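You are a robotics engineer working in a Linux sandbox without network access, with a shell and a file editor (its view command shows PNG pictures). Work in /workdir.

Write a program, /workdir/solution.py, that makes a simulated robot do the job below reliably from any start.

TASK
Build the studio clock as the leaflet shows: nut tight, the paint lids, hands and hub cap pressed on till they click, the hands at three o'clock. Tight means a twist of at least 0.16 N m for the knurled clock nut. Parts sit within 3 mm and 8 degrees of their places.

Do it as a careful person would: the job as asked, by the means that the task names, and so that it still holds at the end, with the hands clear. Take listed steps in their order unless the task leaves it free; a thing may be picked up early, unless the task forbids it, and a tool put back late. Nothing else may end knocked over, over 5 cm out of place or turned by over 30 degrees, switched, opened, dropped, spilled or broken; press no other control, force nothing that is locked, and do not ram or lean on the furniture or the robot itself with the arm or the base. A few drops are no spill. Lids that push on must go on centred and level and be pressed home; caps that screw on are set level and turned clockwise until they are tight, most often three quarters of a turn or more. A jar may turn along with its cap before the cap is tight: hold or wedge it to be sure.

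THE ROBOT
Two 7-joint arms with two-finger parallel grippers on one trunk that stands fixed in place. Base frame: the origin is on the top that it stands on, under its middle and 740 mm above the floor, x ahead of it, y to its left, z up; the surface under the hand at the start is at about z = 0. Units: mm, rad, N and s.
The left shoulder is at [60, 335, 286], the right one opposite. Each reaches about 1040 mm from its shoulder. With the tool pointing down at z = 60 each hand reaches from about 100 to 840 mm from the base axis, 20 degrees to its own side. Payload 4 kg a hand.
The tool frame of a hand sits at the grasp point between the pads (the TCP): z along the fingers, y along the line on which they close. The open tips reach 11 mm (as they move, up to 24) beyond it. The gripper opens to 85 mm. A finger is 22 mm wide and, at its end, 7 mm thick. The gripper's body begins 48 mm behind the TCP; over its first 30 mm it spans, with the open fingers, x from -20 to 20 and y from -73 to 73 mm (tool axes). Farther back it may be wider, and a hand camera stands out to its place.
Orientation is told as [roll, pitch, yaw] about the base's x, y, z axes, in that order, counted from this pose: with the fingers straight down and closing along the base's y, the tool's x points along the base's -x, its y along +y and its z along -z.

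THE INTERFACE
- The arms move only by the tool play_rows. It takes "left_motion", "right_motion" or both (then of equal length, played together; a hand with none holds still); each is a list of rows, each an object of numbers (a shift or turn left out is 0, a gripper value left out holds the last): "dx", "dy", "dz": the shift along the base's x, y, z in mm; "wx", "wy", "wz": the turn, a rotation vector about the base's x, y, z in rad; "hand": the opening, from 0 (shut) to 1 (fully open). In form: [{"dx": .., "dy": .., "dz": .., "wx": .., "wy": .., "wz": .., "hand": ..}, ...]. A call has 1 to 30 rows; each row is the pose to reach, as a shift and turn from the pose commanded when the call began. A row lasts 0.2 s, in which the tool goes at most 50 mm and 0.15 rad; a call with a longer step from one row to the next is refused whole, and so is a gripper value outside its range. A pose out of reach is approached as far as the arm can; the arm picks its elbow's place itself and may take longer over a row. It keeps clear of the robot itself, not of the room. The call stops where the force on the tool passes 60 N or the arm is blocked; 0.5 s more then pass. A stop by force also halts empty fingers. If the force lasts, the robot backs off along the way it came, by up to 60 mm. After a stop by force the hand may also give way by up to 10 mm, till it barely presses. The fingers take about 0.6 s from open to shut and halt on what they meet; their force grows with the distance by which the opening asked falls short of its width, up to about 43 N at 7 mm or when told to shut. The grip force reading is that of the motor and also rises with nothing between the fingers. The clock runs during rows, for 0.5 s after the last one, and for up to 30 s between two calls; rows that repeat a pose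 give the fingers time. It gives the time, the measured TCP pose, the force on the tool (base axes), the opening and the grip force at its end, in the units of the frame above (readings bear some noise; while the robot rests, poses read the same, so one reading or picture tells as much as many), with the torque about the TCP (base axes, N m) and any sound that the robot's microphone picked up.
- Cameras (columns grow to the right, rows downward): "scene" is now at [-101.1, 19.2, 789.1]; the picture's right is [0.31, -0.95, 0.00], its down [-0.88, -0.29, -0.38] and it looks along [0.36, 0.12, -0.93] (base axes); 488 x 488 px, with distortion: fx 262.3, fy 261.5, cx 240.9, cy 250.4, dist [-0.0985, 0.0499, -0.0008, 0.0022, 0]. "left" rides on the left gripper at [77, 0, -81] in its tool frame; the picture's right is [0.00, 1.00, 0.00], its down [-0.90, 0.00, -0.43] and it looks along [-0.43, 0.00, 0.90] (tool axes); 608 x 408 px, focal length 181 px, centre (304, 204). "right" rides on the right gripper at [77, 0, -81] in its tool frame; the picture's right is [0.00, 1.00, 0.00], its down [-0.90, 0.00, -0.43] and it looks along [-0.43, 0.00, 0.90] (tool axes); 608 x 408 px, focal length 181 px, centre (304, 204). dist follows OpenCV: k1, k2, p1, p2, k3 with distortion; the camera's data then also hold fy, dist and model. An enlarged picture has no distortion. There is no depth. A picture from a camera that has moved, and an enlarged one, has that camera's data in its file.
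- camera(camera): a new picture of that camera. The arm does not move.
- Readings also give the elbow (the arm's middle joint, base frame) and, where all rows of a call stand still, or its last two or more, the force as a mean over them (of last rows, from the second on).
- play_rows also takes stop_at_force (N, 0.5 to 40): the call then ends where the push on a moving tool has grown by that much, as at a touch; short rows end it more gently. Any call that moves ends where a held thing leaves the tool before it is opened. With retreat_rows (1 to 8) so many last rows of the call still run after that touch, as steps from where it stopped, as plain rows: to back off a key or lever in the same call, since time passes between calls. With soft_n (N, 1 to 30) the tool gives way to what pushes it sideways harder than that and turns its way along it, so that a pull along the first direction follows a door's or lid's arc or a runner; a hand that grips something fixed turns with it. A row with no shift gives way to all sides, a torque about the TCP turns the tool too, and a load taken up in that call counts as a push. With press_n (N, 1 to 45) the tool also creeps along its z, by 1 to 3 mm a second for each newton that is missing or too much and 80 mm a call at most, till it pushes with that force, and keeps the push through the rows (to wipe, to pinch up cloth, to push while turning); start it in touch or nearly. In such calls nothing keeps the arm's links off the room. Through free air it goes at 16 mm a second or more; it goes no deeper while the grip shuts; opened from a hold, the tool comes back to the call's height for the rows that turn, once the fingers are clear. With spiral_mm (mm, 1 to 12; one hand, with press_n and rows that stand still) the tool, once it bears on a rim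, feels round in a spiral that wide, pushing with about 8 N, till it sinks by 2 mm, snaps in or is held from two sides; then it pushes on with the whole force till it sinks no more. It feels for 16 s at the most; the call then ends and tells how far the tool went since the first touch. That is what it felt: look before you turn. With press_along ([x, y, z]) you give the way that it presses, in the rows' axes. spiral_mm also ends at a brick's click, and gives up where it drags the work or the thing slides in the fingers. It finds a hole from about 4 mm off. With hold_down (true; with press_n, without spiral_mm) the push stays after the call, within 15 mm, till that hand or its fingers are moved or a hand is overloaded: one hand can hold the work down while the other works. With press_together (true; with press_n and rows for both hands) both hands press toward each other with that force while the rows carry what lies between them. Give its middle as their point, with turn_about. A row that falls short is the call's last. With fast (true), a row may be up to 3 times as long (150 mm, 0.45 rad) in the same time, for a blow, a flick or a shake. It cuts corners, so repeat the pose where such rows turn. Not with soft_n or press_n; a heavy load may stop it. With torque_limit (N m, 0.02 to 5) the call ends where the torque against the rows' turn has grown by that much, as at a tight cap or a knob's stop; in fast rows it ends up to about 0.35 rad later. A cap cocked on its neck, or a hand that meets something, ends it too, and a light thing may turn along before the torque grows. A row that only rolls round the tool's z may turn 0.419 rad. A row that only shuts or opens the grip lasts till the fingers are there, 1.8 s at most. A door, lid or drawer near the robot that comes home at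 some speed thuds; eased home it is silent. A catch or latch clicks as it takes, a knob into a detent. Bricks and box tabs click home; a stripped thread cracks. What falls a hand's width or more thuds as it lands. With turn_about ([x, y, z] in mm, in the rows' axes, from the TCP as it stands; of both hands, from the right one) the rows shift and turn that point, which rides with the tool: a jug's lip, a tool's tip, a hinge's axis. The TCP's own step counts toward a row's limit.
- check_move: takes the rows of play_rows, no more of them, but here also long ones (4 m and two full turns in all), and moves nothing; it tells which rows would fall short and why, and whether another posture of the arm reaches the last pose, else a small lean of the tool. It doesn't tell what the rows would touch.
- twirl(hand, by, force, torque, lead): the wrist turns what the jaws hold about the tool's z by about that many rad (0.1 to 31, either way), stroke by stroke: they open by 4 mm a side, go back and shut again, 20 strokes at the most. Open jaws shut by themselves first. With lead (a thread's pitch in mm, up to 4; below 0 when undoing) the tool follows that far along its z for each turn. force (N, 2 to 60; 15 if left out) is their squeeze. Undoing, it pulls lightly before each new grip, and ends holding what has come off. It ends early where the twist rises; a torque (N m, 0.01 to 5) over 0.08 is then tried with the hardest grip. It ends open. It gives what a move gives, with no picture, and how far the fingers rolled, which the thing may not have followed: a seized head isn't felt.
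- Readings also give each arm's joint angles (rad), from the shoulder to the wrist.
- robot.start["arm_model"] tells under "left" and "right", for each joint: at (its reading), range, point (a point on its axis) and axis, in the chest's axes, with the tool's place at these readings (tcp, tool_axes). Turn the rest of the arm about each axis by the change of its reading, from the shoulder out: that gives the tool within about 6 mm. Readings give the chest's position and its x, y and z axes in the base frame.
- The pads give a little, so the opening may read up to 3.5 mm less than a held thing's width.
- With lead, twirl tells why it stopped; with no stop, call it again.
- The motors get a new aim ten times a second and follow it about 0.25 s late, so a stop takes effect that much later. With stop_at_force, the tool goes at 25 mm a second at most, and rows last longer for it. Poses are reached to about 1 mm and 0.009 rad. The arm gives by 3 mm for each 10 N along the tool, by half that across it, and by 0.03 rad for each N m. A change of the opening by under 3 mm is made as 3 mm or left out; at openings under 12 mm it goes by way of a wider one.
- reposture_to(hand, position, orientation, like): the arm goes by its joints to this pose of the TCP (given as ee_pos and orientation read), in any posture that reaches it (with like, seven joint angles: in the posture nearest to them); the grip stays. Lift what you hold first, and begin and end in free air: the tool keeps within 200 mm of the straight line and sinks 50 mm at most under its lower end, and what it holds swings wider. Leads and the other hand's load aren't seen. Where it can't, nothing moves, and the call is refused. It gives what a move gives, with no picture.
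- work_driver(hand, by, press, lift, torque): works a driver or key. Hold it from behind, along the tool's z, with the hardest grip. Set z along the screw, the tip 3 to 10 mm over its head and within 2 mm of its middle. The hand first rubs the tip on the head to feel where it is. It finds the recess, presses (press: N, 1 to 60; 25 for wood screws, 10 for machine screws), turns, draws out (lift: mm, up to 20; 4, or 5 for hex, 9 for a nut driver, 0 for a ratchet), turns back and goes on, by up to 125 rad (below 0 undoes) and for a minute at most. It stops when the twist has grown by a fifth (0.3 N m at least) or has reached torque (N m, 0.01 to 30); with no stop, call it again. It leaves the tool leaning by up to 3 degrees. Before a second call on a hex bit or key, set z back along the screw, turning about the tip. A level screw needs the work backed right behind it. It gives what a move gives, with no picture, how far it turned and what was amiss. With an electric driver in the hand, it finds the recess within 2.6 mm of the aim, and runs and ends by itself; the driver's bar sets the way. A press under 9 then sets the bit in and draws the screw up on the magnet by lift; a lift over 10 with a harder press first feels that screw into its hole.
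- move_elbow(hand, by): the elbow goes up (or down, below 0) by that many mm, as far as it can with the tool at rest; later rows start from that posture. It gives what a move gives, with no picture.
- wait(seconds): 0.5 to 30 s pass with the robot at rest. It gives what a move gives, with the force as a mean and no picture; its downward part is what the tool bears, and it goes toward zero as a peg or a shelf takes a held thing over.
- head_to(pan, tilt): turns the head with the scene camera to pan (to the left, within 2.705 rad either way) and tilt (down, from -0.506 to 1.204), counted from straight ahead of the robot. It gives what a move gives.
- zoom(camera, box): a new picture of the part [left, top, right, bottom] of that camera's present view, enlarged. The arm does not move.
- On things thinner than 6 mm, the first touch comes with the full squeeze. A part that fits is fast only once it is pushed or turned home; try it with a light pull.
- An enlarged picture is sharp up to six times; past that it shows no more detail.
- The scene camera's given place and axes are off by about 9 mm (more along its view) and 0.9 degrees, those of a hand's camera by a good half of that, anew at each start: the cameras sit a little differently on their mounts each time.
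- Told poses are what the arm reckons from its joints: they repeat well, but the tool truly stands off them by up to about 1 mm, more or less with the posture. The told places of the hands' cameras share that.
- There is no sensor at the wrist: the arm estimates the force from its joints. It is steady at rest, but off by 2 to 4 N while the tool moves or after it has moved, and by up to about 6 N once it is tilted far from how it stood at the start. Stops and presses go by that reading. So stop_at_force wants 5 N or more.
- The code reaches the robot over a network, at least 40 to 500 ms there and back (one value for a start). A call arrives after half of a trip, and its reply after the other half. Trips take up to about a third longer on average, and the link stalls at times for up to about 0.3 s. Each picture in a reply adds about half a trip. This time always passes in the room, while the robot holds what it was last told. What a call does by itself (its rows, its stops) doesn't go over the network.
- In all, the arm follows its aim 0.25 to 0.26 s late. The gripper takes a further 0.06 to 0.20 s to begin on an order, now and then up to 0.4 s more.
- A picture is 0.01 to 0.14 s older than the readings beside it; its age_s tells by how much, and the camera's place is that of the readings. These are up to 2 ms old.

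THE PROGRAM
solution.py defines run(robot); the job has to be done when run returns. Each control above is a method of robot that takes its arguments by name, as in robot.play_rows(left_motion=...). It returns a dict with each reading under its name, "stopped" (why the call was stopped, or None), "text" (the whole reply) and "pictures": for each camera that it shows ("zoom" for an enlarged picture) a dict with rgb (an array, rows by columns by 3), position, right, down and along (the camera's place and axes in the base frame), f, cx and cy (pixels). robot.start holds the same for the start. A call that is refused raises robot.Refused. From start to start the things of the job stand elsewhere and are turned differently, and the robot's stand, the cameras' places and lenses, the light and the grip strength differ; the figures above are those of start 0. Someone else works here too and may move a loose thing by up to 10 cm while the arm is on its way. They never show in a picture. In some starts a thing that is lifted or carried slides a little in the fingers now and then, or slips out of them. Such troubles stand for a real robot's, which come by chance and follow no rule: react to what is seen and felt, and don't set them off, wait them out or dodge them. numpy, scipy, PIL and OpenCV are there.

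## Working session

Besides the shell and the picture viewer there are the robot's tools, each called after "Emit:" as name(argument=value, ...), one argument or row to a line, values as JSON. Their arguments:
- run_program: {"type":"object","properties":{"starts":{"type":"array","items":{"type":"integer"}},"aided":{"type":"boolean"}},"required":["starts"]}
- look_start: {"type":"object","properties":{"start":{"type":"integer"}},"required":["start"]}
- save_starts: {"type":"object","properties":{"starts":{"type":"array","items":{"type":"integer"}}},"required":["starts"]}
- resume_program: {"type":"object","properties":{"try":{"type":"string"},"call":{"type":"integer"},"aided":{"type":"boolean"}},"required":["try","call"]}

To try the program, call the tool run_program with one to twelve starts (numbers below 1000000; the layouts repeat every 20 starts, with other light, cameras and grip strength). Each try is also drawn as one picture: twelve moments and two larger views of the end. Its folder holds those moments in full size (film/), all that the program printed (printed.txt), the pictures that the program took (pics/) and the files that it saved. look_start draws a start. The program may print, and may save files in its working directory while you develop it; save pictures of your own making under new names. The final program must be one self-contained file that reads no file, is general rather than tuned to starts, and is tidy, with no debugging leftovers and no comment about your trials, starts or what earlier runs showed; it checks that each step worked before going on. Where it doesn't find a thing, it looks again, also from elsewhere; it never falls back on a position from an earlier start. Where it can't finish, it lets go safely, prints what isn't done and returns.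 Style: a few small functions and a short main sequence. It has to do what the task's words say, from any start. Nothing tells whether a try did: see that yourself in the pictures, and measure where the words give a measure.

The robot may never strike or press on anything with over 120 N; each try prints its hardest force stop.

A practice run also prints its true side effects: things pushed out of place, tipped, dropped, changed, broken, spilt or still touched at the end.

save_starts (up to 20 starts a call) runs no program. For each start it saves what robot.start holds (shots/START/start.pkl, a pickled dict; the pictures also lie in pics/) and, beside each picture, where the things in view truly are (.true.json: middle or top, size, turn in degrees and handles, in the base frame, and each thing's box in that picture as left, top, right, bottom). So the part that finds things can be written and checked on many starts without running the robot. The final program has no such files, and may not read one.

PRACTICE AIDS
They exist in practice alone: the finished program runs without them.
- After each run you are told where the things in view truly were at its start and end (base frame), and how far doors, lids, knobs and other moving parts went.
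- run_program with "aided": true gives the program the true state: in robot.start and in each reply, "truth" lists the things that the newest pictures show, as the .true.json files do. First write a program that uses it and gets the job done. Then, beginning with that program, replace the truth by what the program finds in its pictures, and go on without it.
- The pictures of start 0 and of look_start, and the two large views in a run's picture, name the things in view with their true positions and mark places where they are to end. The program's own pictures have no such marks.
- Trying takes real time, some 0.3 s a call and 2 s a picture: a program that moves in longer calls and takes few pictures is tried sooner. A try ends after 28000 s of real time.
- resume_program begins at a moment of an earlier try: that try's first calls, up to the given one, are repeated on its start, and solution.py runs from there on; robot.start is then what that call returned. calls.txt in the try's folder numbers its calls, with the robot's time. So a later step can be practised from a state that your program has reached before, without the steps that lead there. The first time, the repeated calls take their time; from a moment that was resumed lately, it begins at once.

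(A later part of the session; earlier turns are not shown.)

View /workdir/tmp/sc0.png

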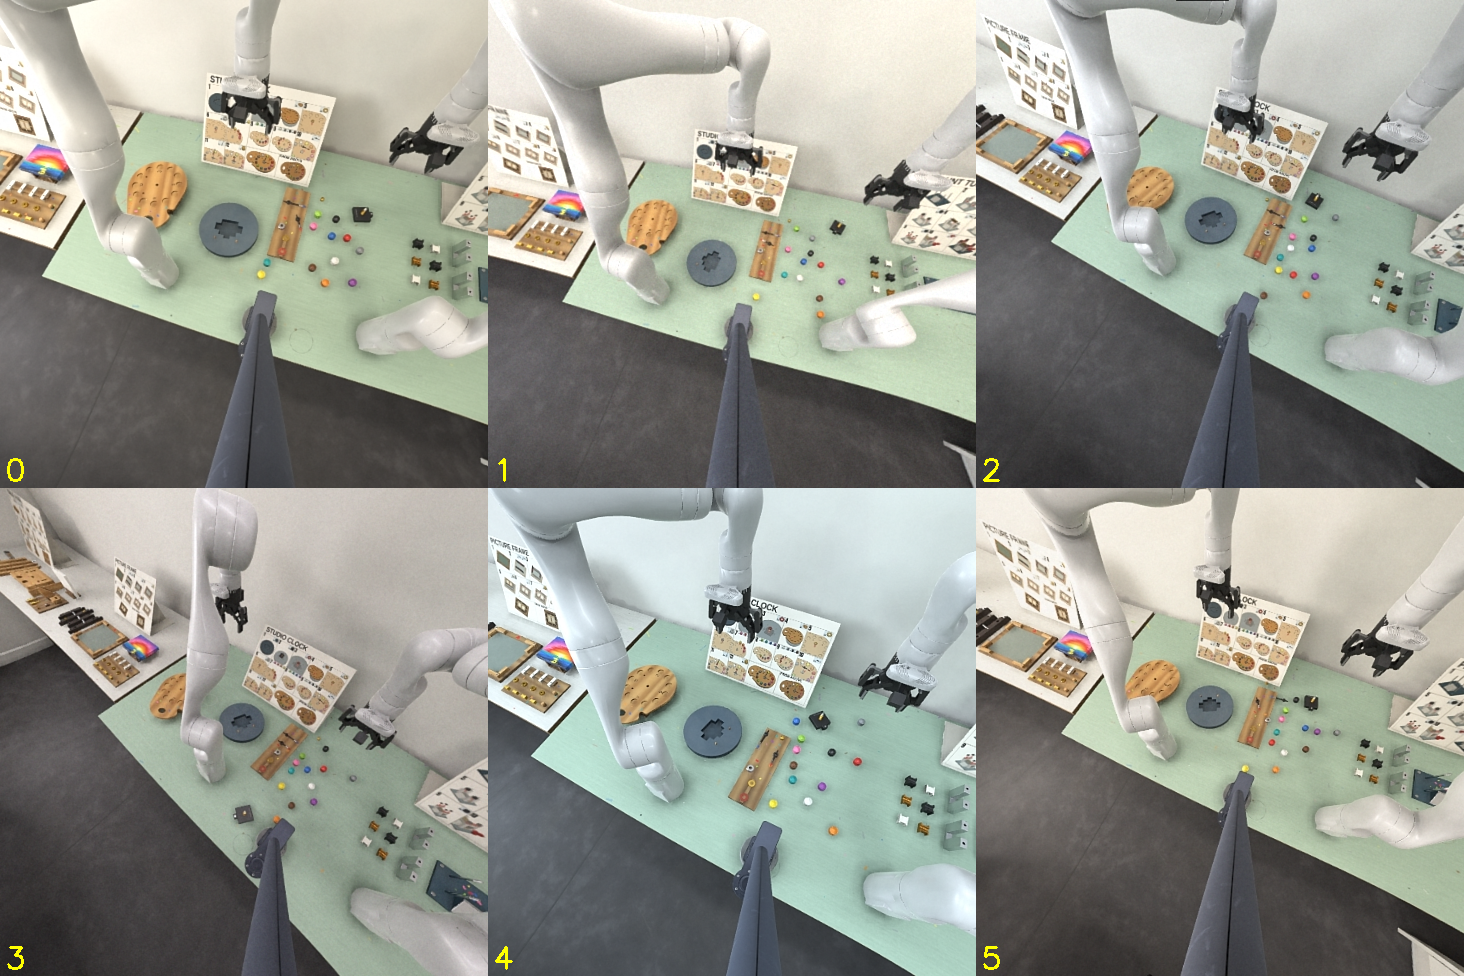

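View /workdir/tmp/sc6.png

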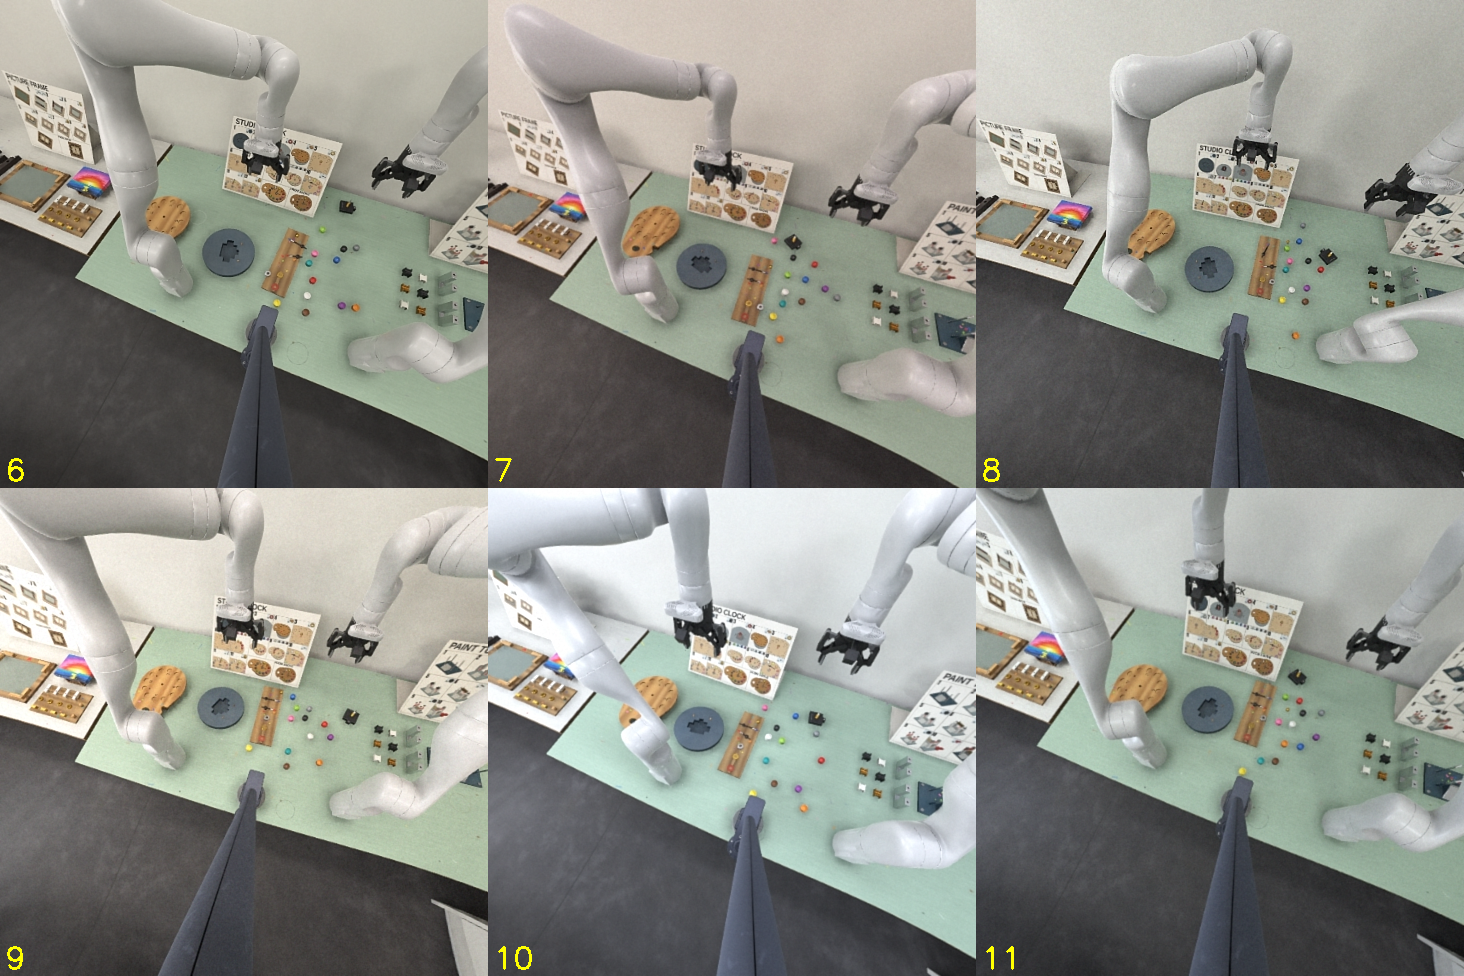

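View /workdir/tmp/sc12.png

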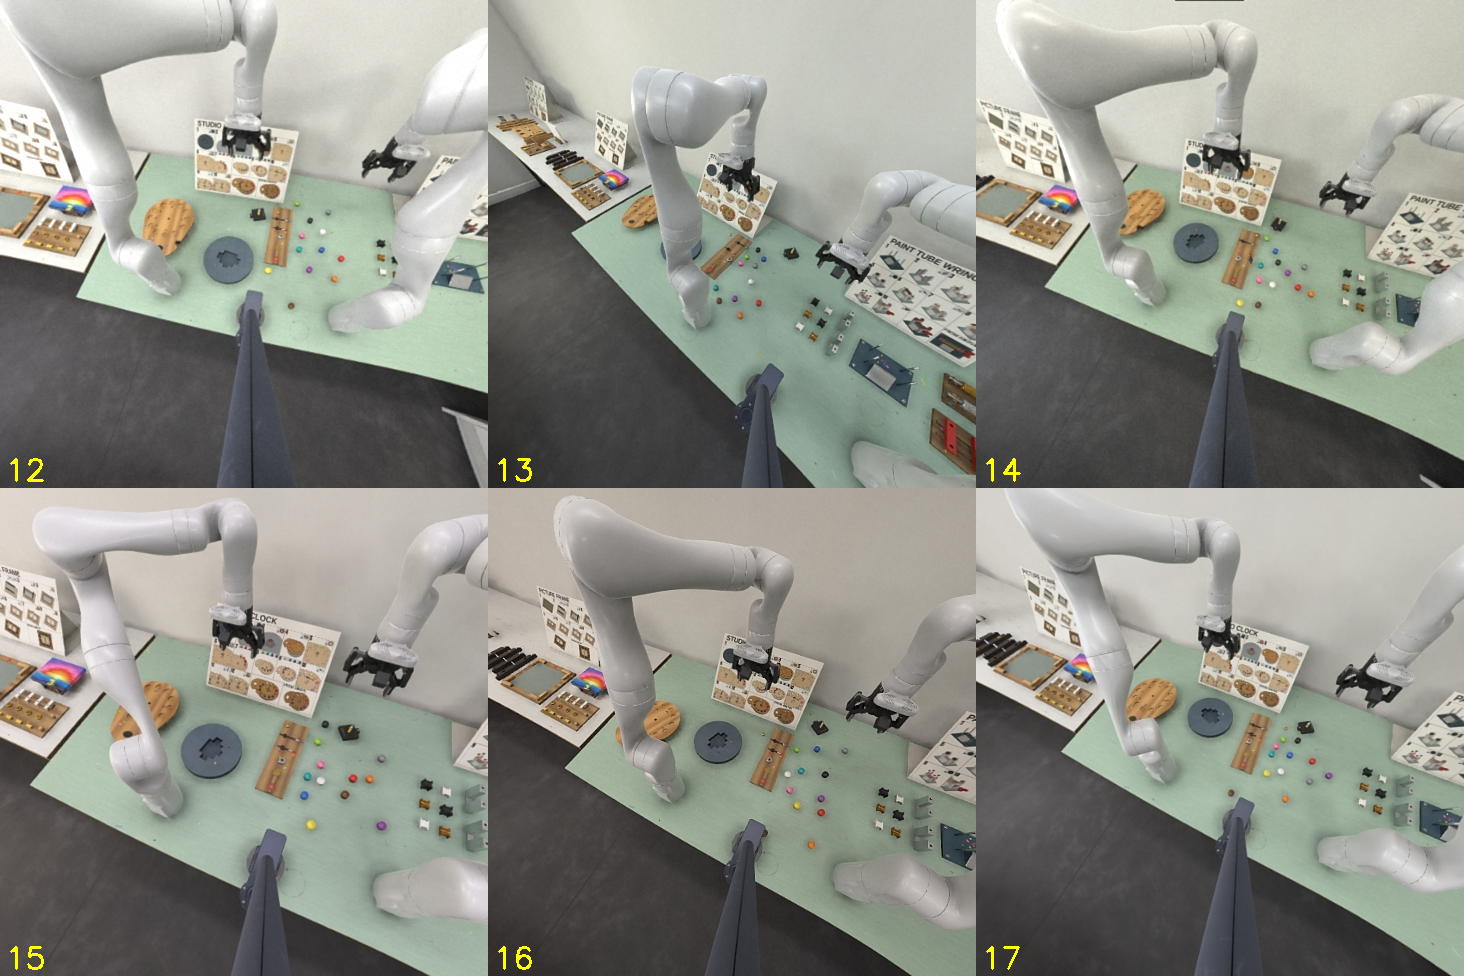

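```bash
cd /workdir; python3 -c "
import cv2
a=cv2.imread('tmp/sc18.png')[:488,:976]; cv2.imwrite('tmp/a.png',cv2.resize(a,None,fx=1.5,fy=1.5,interpolation=cv2.INTER_CUBIC))"
```

```text
(no output)
```

View /workdir/tmp/a.png

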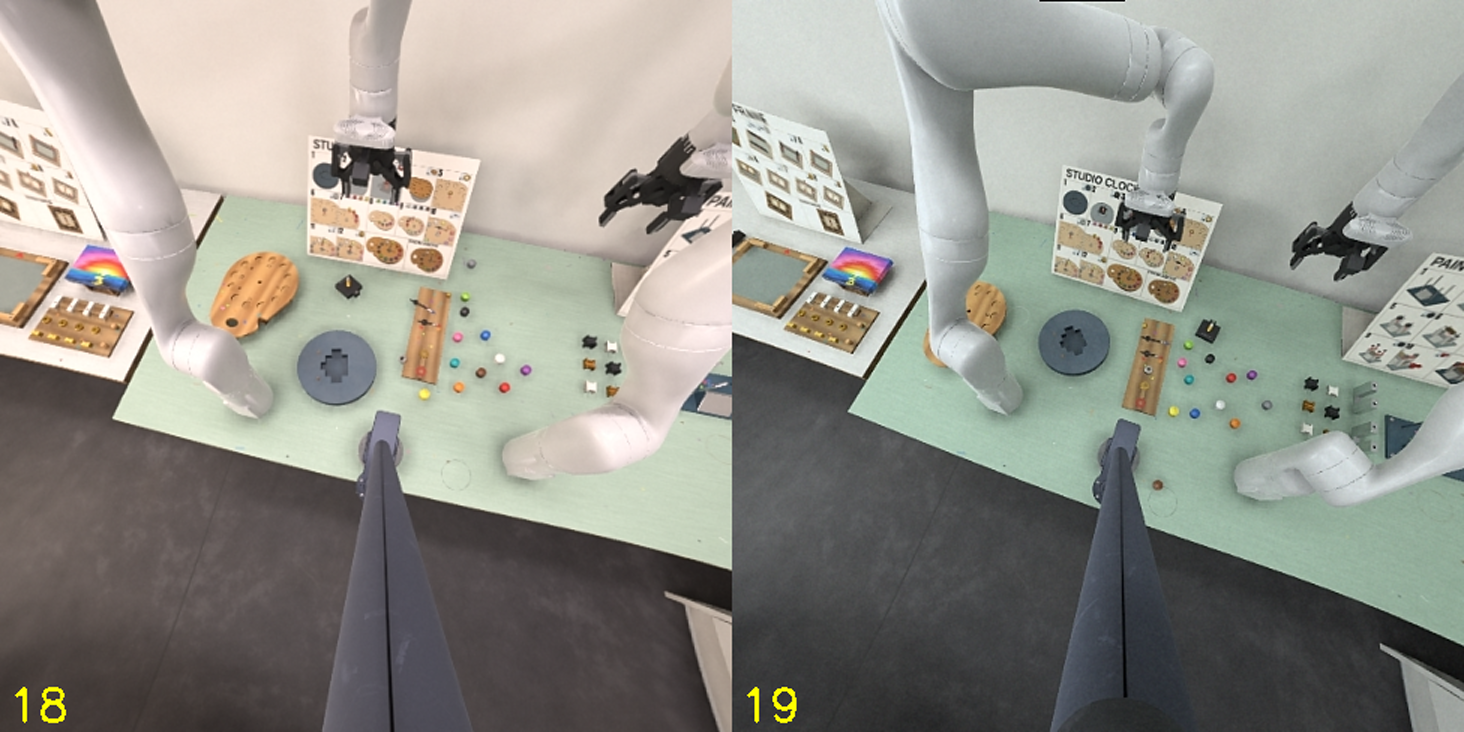

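```bash
cd /workdir; cat > solution.py <<'EOF'
import numpy as np
def run(robot):
    rows=[dict(dx=-10*i,dy=25*i,dz=5*i) for i in range(1,11)]
    r=robot.play_rows(left_motion=rows)
    print(r['text']); print(r['pictures'].keys())
    for box in ([198,68,280,150],[260,75,342,157],[195,110,277,192],[255,115,337,197]):
        robot.zoom(camera='scene', box=box)
    # point the left camera at the leaflet
    r=robot.check_move(left_motion=[dict(dx=100,dy=-200,dz=-200,wy=-0.8)])
    print(r['text'])
    rows=[dict(dx=10*i,dy=-23*i,dz=-12*i,wy=-0.07*i) for i in range(1,11)]
    r=robot.play_rows(left_motion=rows)
    print(r['text']); print(r['pictures'].keys())
    robot.camera(camera='left')
    robot.camera(camera='scene')
EOF
```

```text
(no output)
```

Emit:
run_program(
  starts=[0],
)

```text
start 0: the program ran to its end; ended at 11 s after 9 calls; force stops 0; side effects: none; picture: runs/003_start0/film.png
truly, at the start (base frame, mm): clock back middle [269.0, 181.0, 15.0], turned 96.0 degrees; clock movement middle [465.0, -249.0, 31.0], turned -164.0 degrees; rubber gasket middle [240.0, -10.0, 17.0], turned -90.0 degrees; wooden palette middle [317.0, 469.0, 34.0], turned 17.0 degrees; brass washer middle [290.0, -10.0, 17.0], turned -90.0 degrees; knurled clock nut middle [331.0, 14.0, 13.0], turned 11.0 degrees; yellow paint lid middle [146.0, 33.0, 11.0], turned -41.0 degrees; orange paint lid middle [179.0, -164.0, 11.0], turned 160.0 degrees; red paint lid middle [356.0, -208.0, 11.0], turned 40.0 degrees; pink paint lid middle [365.0, -90.0, 11.0], turned -104.0 degrees; purple paint lid middle [206.0, -248.0, 11.0], turned -165.0 degrees; blue paint lid middle [347.0, -157.0, 11.0], turned -76.0 degrees; teal paint lid middle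 [191.0, 27.0, 11.0], turned -101.0 degrees; green paint lid middle [416.0, -96.0, 11.0], turned -118.0 degrees; brown paint lid middle [217.0, -116.0, 11.0], turned -62.0 degrees; black paint lid middle [417.0, -161.0, 11.0], turned -83.0 degrees
truly, at the end (base frame, mm): clock back middle [269.0, 181.0, 15.0], turned 96.0 degrees; clock movement middle [465.0, -249.0, 31.0], turned -164.0 degrees; rubber gasket middle [240.0, -10.0, 17.0], turned -90.0 degrees; wooden palette middle [317.0, 469.0, 34.0], turned 17.0 degrees; brass washer middle [290.0, -10.0, 17.0], turned -90.0 degrees; knurled clock nut middle [331.0, 14.0, 13.0], turned 11.0 degrees; yellow paint lid middle [146.0, 33.0, 11.0], turned -41.0 degrees; orange paint lid middle [179.0, -164.0, 11.0], turned 160.0 degrees; red paint lid middle [356.0, -208.0, 11.0], turned 40.0 degrees; pink paint lid middle [365.0, -90.0, 11.0], turned -104.0 degrees; purple paint lid middle [206.0, -248.0, 11.0], turned -165.0 degrees; blue paint lid middle [347.0, -157.0, 11.0], turned -76.0 degrees; teal paint lid middle [191.0, 27.0, 11.0], turned -101.0 degrees; green paint lid middle [416.0, -96.0, 11.0], turned -118.0 degrees; brown paint lid middle [217.0, -116.0, 11.0], turned -62.0 degrees; black paint lid middle [417.0, -161.0, 11.0], turned -83.0 degrees
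time_s: 4.3
left_ee_pos: [330.0, 413.5, 355.8]
left_orientation: [-0.005, -0.003, 0.002]
left_contact_force: [-0.8, -0.1, 0.2]
left_torque: [-0.09, -0.09, -0.05]
left_opening: 85.3
left_finger_force: 0.0
left_joint angles: [-1.682, 0.442, -1.902, 1.744, 0.412, 1.548, 2.88]
left_elbow: [27.0, 502.1, 669.0]
right_ee_pos: [473.1, -268.3, 267.5]
right_orientation: [0.0, 0.0, 0.0]
right_contact_force: [0.0, -0.2, -0.1]
right_torque: [0.05, -0.02, 0.0]
right_opening: 85.3
right_finger_force: 0.0
right_joint angles: [-0.506, 0.461, -0.967, 1.611, 0.391, 1.278, 2.615]
right_elbow: [214.8, -424.8, 665.0]
left joints allow a turn about the tool's z of: [0.873, -6.283]
chest position: [-0.1, -0.0, 285.7]
chest axes: [[1.0, 0.0, 0.0], [0.0, 1.0, 0.0], [0.0, 0.0, 1.0]]
head pan, tilt: [0.314, 1.183]
dict_keys([])
left hand would fall short: row 1 (row 1: joint 4 at its end (1 is at the shoulder); short by 47.0 mm and 0.122 rad; no clear posture reaches the last pose from here; it does with the tool turned by [-0.122, 0.192, -0.14] rad about the base axes)
time_s: 9.8
left_ee_pos: [430.6, 182.3, 235.6]
left_orientation: [0.0, -0.698, 0.0]
left_contact_force: [0.2, 1.4, -0.7]
left_torque: [-0.46, -0.13, -0.13]
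left_opening: 85.3
left_finger_force: 0.0
left_joint angles: [-1.667, -0.082, -2.232, 2.351, 1.157, 0.33, 1.511]
left_elbow: [47.9, 289.1, 705.1]
right_ee_pos: [473.1, -268.3, 267.5]
right_orientation: [0.0, 0.0, 0.0]
right_contact_force: [0.0, -0.2, -0.3]
right_torque: [0.05, 0.0, 0.0]
right_opening: 85.3
right_finger_force: 0.1
right_joint angles: [-0.506, 0.459, -0.967, 1.611, 0.391, 1.278, 2.615]
right_elbow: [214.8, -424.8, 665.0]
left joints allow a turn about the tool's z of: [1.571, -6.283]
chest position: [-0.1, -0.0, 285.7]
chest axes: [[1.0, 0.0, 0.0], [0.0, 1.0, 0.0], [0.0, 0.0, 1.0]]
head pan, tilt: [0.314, 1.183]
dict_keys([])
```

```bash
cd /workdir; cat > tmp/mont.py <<'EOF'
import sys, cv2, numpy as np
# usage: mont.py out cols scale files...
out,cols,sc=sys.argv[1],int(sys.argv[2]),float(sys.argv[3])
ims=[]
for f in sys.argv[4:]:
    im=cv2.imread(f)
    im=cv2.resize(im,None,fx=sc,fy=sc,interpolation=cv2.INTER_CUBIC if sc>1 else cv2.INTER_AREA)
    cv2.putText(im,f.split('/')[-1][:-4],(3,14),0,0.45,(0,0,255),1)
    ims.append(im)
H=max(i.shape[0] for i in ims);W=max(i.shape[1] for i in ims)
rows=(len(ims)+cols-1)//cols
M=np.zeros((rows*H,cols*W,3),np.uint8)
for k,i in enumerate(ims):
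    M[k//cols*H:k//cols*H+i.shape[0],k%cols*W:k%cols*W+i.shape[1]]=i
cv2.imwrite(out,M)
EOF
ls runs/003_start0/pics; python3 tmp/mont.py tmp/a.png 2 1.4 runs/003_start0/pics/*zoom.png
```

```text
000_left.json
000_left.png
000_right.json
000_right.png
000_scene.json
000_scene.png
002_zoom.json
002_zoom.png
003_zoom.json
003_zoom.png
005_zoom.json
005_zoom.png
006_zoom.json
006_zoom.png
009_left.json
009_left.png
010_scene.json
010_scene.png
```

View /workdir/tmp/a.png

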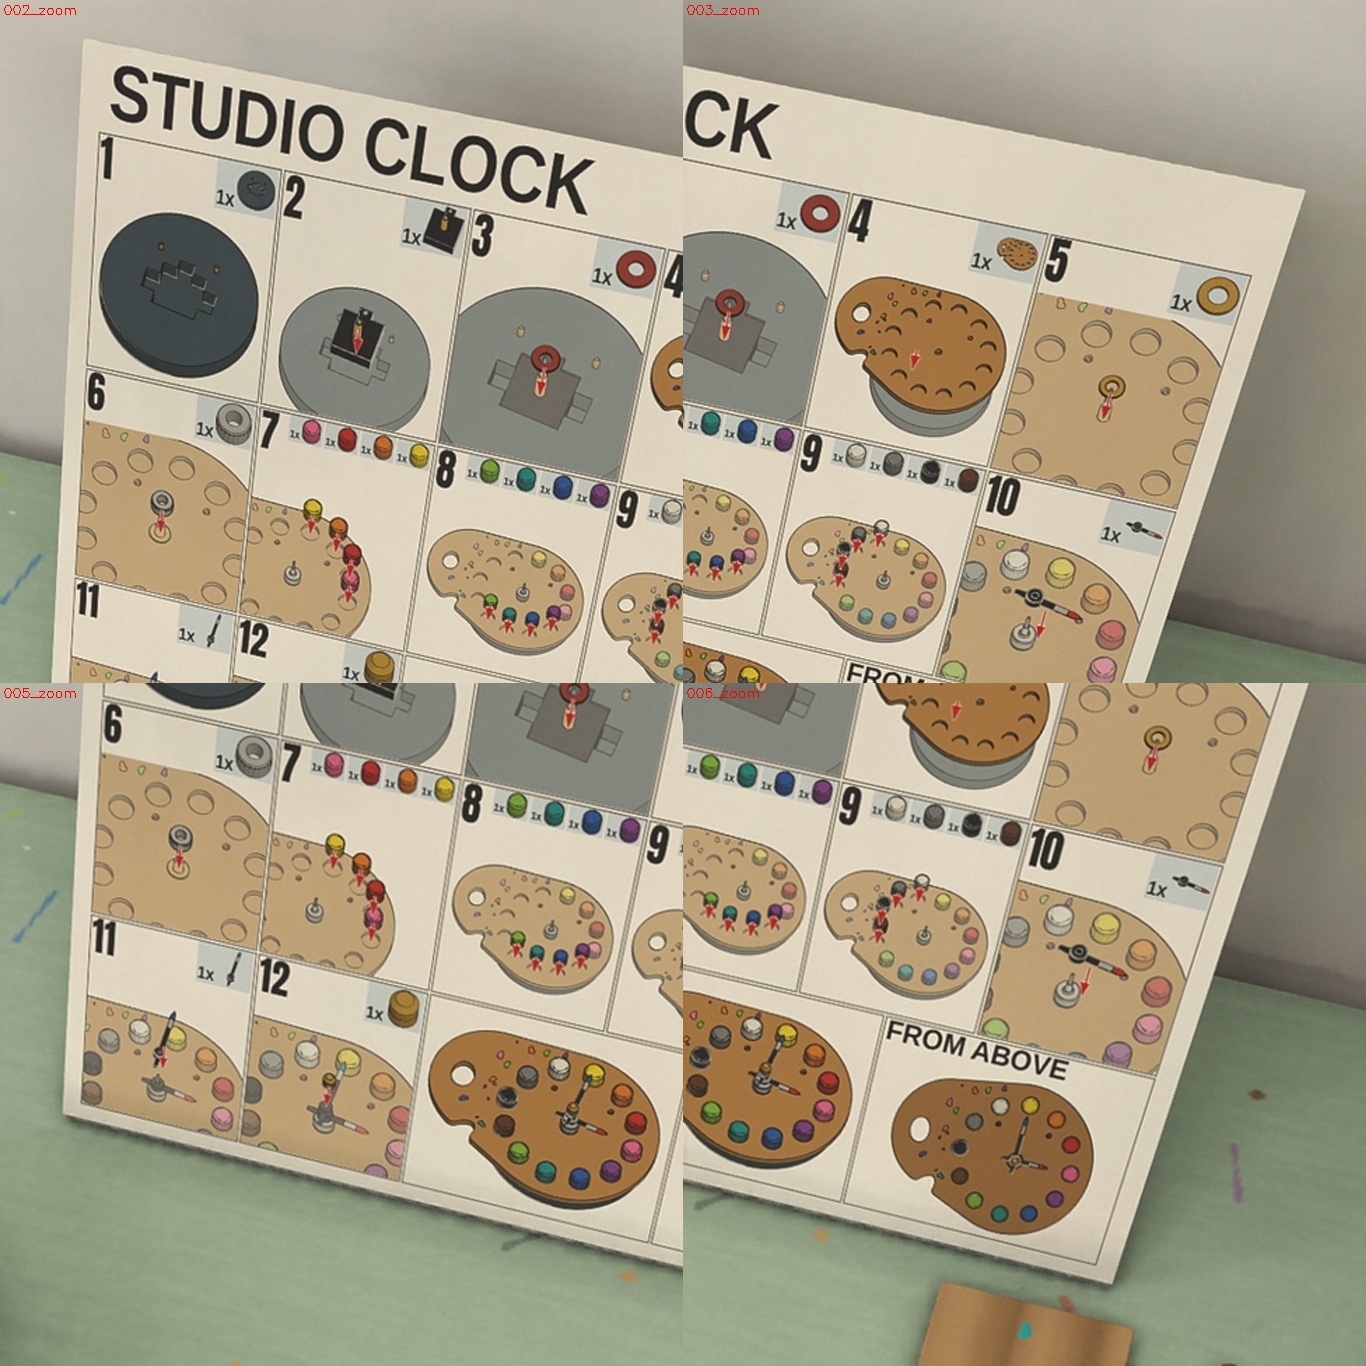

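```bash
cd /workdir; mkdir -p dev; cat > dev/base0.py <<'EOF'
import numpy as np, cv2
from scipy.spatial.transform import Rotation as Rot
DOWN=np.diag([-1.,1.,-1.])
def tool(yaw=0,pitch=0,roll=0):
    return Rot.from_euler('xyz',[roll,pitch,yaw]).as_matrix()@DOWN
class Arm:
    def __init__(s,robot,side):
        s.robot,s.side=robot,side; s.r=robot.start
    def get(s,k): return np.array(s.r[f'{s.side}_{k}'])
    @property
    def pos(s): return s.get('ee_pos')
    @property
    def R(s): return Rot.from_euler('xyz',s.get('orientation')).as_matrix()@DOWN
    def play(s,rows,**kw):
        s.r=s.robot.play_rows(**{s.side+'_motion':rows},**kw); return s.r
    def go(s,p,R=None,hand=None,step=40,**kw):
        R=s.R if R is None else R
        for _ in range(3):
            d=np.array(p,float)-s.pos; w=Rot.from_matrix(R@s.R.T).as_rotvec()
            n=max(1,int(np.ceil(max(np.linalg.norm(d)/step,np.linalg.norm(w)/0.14))))
            rows=[dict(zip(('dx','dy','dz','wx','wy','wz'),map(float,np.r_[d,w]*i/n))) for i in range(1,min(n,30)+1)]
            if hand is not None:
                for r in rows: r['hand']=hand/85
            s.play(rows,**kw)
            if n<=30: break
        if s.r['stopped']: print('stopped',s.r['stopped'])
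        return s.r
    def grip(s,mm):
        return s.play([dict(hand=mm/85)])
    def cam_at(s,target,dist,yaw=0,tilt=0.0):
        # camera axis through target, 'tilt' from the vertical
        R=tool(yaw,0.4445-tilt)
        along=R@np.array([-0.43,0,0.903])
        c=np.array(target,float)-along*dist
        return s.go(c-R@np.array([77,0,-81.]),R)
    def zoomc(s,k,cx=304,cy=204):
        return s.robot.zoom(camera=s.side,box=[cx-304/k,cy-204/k,cx+304/k,cy+204/k])['pictures']['zoom']
    def zoom_at(s,p,k):
        R=s.R; c=s.pos+R@np.array([77,0,-81.]); d=R.T@(np.array(p,float)-c)
        z=d@[-0.43,0,0.903]; u=304+180.6*d[1]/z; v=204+180.6*(d@[-0.903,0,-0.43])/z
        return s.zoomc(k,np.clip(u,304/k,608-304/k),np.clip(v,204/k,408-204/k))
EOF
cat > dev/e1.py <<'EOF'
def run(robot):
    L,Rr=Arm(robot,'left'),Arm(robot,'right')
    L.go([330,181,130],tool(0)); robot.camera(camera='left'); L.zoom_at([269,181,30],2); L.zoom_at([269,181,30],3.5)
    L.go([330,181,250],tool(0))
    L.go([394,469,160],tool(0)); robot.camera(camera='left'); L.zoom_at([317,469,38],1.5); L.zoom_at([330,469,38],3)
    L.go([394,469,200],tool(0))
    L.go([420,350,80],tool(np.pi/2,-0.5)); robot.camera(camera='left'); L.zoom_at([317,469,20],1.5)
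    L.go([420,400,300],tool(0))
    Rr.go([465,-249,110],tool(0)); Rr.zoom_at([465,-249,30],3);Rr.zoom_at([465,-249,45],6)
    Rr.go([400,-249,80],tool(0,-0.6)); Rr.zoom_at([465,-249,30],2.5);Rr.zoom_at([465,-249,45],5)
    Rr.go([400,-249,150],tool(0))
    Rr.go([360,-10,60],tool(0)); robot.camera(camera='right'); Rr.zoom_at([265,-10,17],2); Rr.zoom_at([331,14,13],5); Rr.zoom_at([365,-90,13],5)
    Rr.go([450,-30,60],tool(0)); robot.camera(camera='right'); Rr.zoom_at([410,-20,10],1.8);
    Rr.go([300,-30,70],tool(0,-0.6)); robot.camera(camera='right'); Rr.zoom_at([390,-30,10],3); Rr.zoom_at([440,0,10],3);Rr.zoom_at([365,-90,10],5);Rr.zoom_at([331,14,10],5);Rr.zoom_at([490,-75,5],6); Rr.zoom_at([290,-10,17],4)
EOF
cat dev/base0.py dev/e1.py > solution.py
```

```text
(no output)
```

Emit:
run_program(
  starts=[0],
  aided=true,
)

```text
start 0: the program ran to its end; ended at 45 s after 37 calls; force stops 0; side effects: none; picture: runs/004_start0/film.png
truly, at the start (base frame, mm): clock back middle [269.0, 181.0, 15.0], turned 96.0 degrees; clock movement middle [465.0, -249.0, 31.0], turned -164.0 degrees; rubber gasket middle [240.0, -10.0, 17.0], turned -90.0 degrees; wooden palette middle [317.0, 469.0, 34.0], turned 17.0 degrees; brass washer middle [290.0, -10.0, 17.0], turned -90.0 degrees; knurled clock nut middle [331.0, 14.0, 13.0], turned 11.0 degrees; yellow paint lid middle [146.0, 33.0, 11.0], turned -41.0 degrees; orange paint lid middle [179.0, -164.0, 11.0], turned 160.0 degrees; red paint lid middle [356.0, -208.0, 11.0], turned 40.0 degrees; pink paint lid middle [365.0, -90.0, 11.0], turned -104.0 degrees; purple paint lid middle [206.0, -248.0, 11.0], turned -165.0 degrees; blue paint lid middle [347.0, -157.0, 11.0], turned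 -76.0 degrees; teal paint lid middle [191.0, 27.0, 11.0], turned -101.0 degrees; green paint lid middle [416.0, -96.0, 11.0], turned -118.0 degrees; brown paint lid middle [217.0, -116.0, 11.0], turned -62.0 degrees; black paint lid middle [417.0, -161.0, 11.0], turned -83.0 degrees
truly, at the end (base frame, mm): clock back middle [269.0, 181.0, 15.0], turned 96.0 degrees; clock movement middle [483.0, -162.0, 31.0], turned -161.0 degrees; rubber gasket middle [240.0, -10.0, 17.0], turned -90.0 degrees; wooden palette middle [317.0, 469.0, 34.0], turned 17.0 degrees; brass washer middle [290.0, -10.0, 17.0], turned -90.0 degrees; knurled clock nut middle [331.0, 14.0, 13.0], turned 11.0 degrees; yellow paint lid middle [146.0, 33.0, 11.0], turned -41.0 degrees; orange paint lid middle [179.0, -164.0, 11.0], turned 160.0 degrees; red paint lid middle [356.0, -208.0, 11.0], turned 40.0 degrees; pink paint lid middle [365.0, -90.0, 11.0], turned -104.0 degrees; blue paint lid middle [347.0, -157.0, 11.0], turned -76.0 degrees; teal paint lid middle [191.0, 27.0, 11.0], turned -101.0 degrees; green paint lid middle [416.0, -96.0, 11.0], turned -118.0 degrees; brown paint lid middle [217.0, -116.0, 11.0], turned -62.0 degrees; black paint lid middle [417.0, -161.0, 11.0], turned -83.0 degrees; grey paint lid middle [322.0, -256.0, 11.0], turned -161.0 degrees
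```

```bash
cd /workdir; ls runs/004_start0/pics/*.png | xargs -n1 basename | tr '\n' ' '; cd runs/004_start0/pics; python3 ../../../tmp/mont.py ../../../tmp/a.png 2 1.15 $(ls *.png | grep -v ^000 | head -8)
```

```text
000_left.png 000_right.png 000_scene.png 002_left.png 003_zoom.png 004_zoom.png 008_left.png 009_zoom.png 010_zoom.png 014_left.png 015_zoom.png 019_zoom.png 020_zoom.png 023_zoom.png 024_zoom.png 028_right.png 029_zoom.png 030_zoom.png 031_zoom.png 033_right.png 034_zoom.png 037_right.png 038_zoom.png 039_zoom.png 040_zoom.png 041_zoom.png 043_zoom.png 044_zoom.png 
```

View /workdir/tmp/a.png

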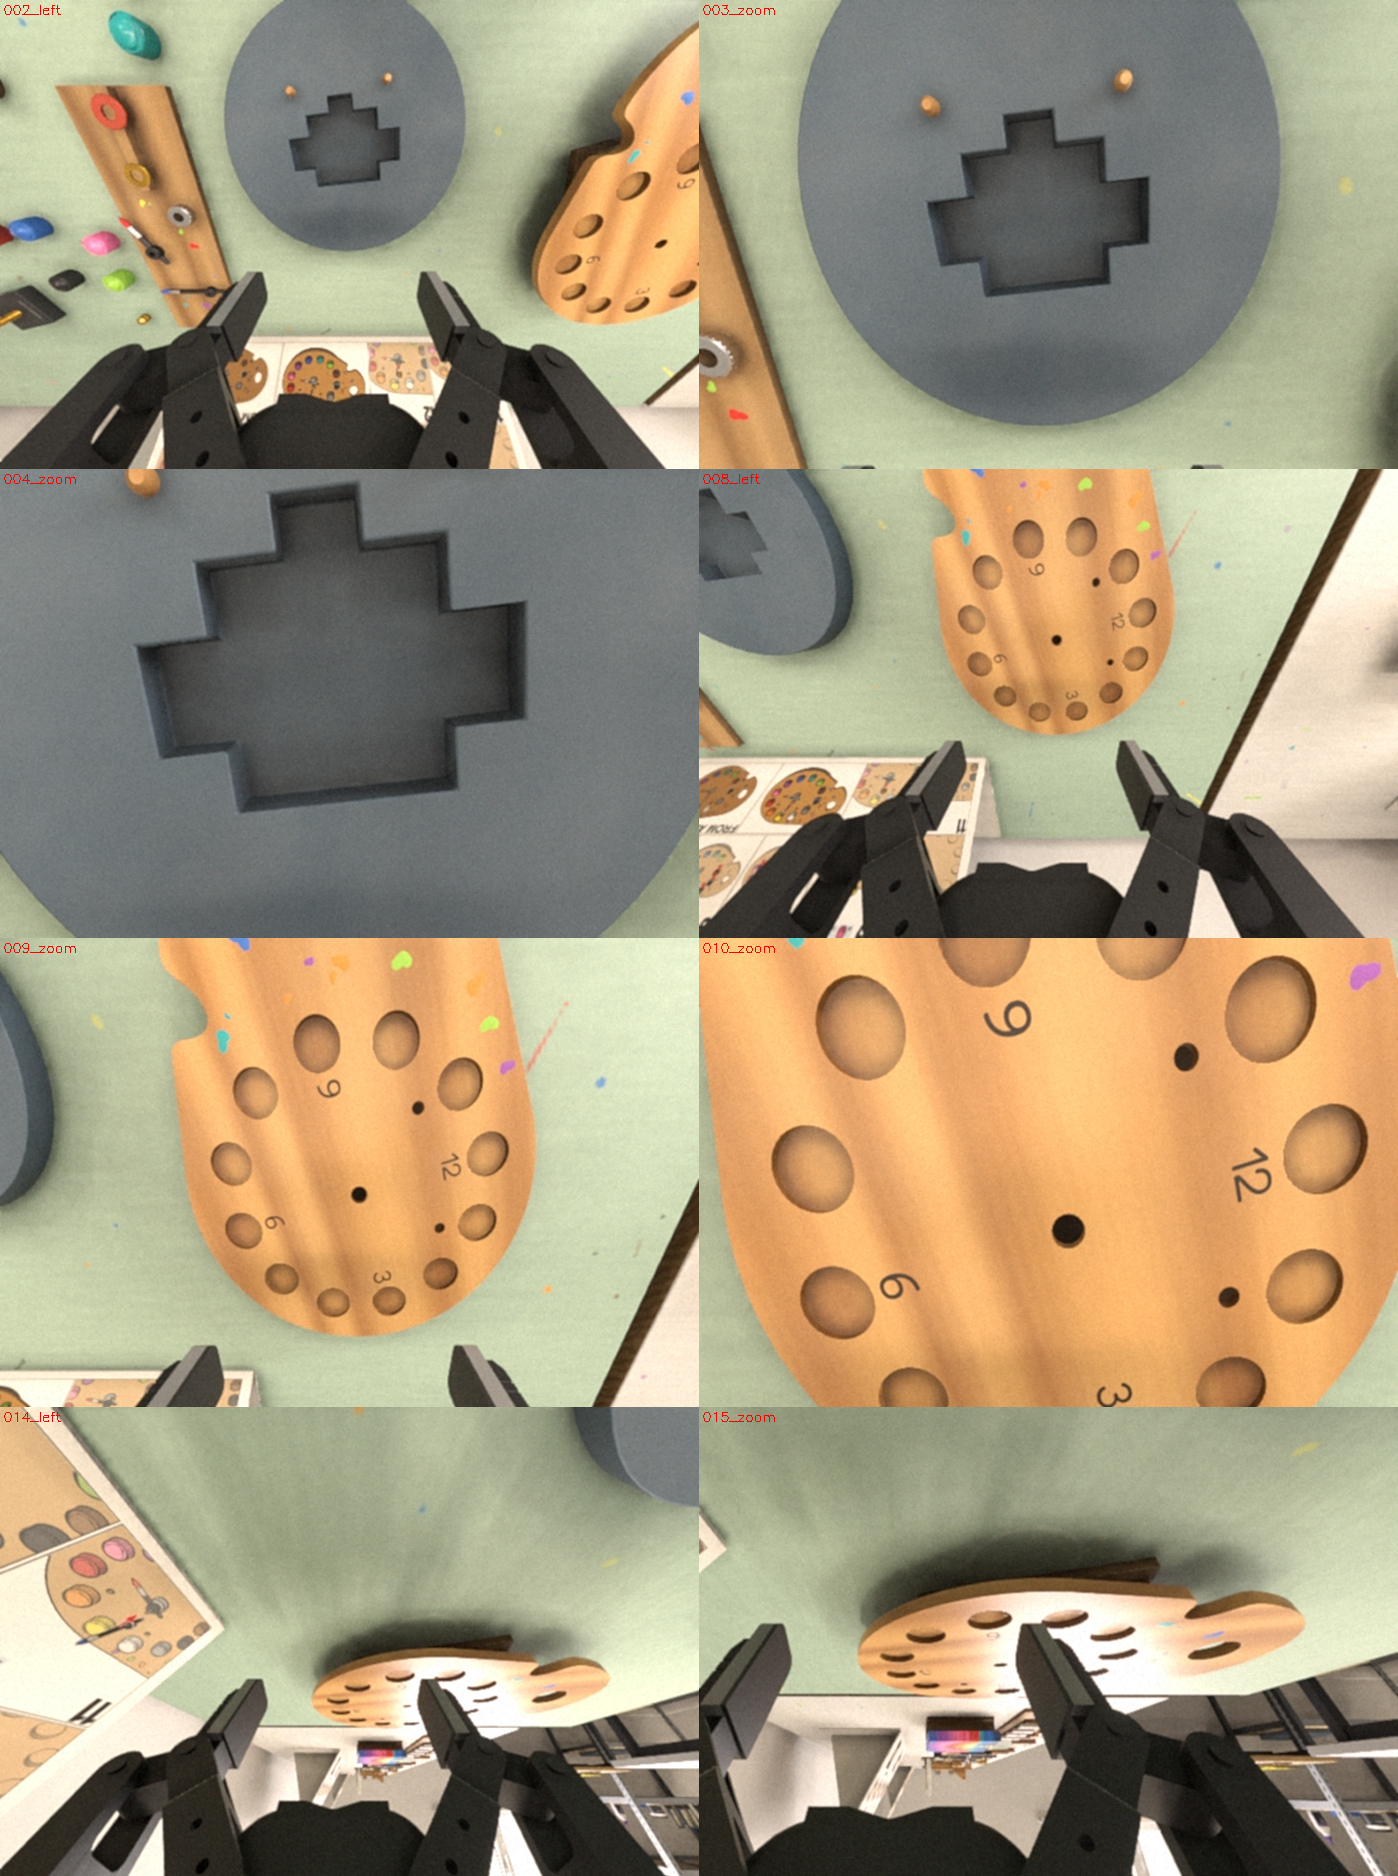

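```bash
cd /workdir; cd runs/004_start0/pics; python3 ../../../tmp/mont.py ../../../tmp/a.png 3 0.85 023_zoom.png 028_right.png 029_zoom.png 030_zoom.png 031_zoom.png 034_zoom.png 037_right.png 038_zoom.png 039_zoom.png 040_zoom.png 041_zoom.png 043_zoom.png 044_zoom.png 019_zoom.png 033_right.png
```

```text
(no output)
```

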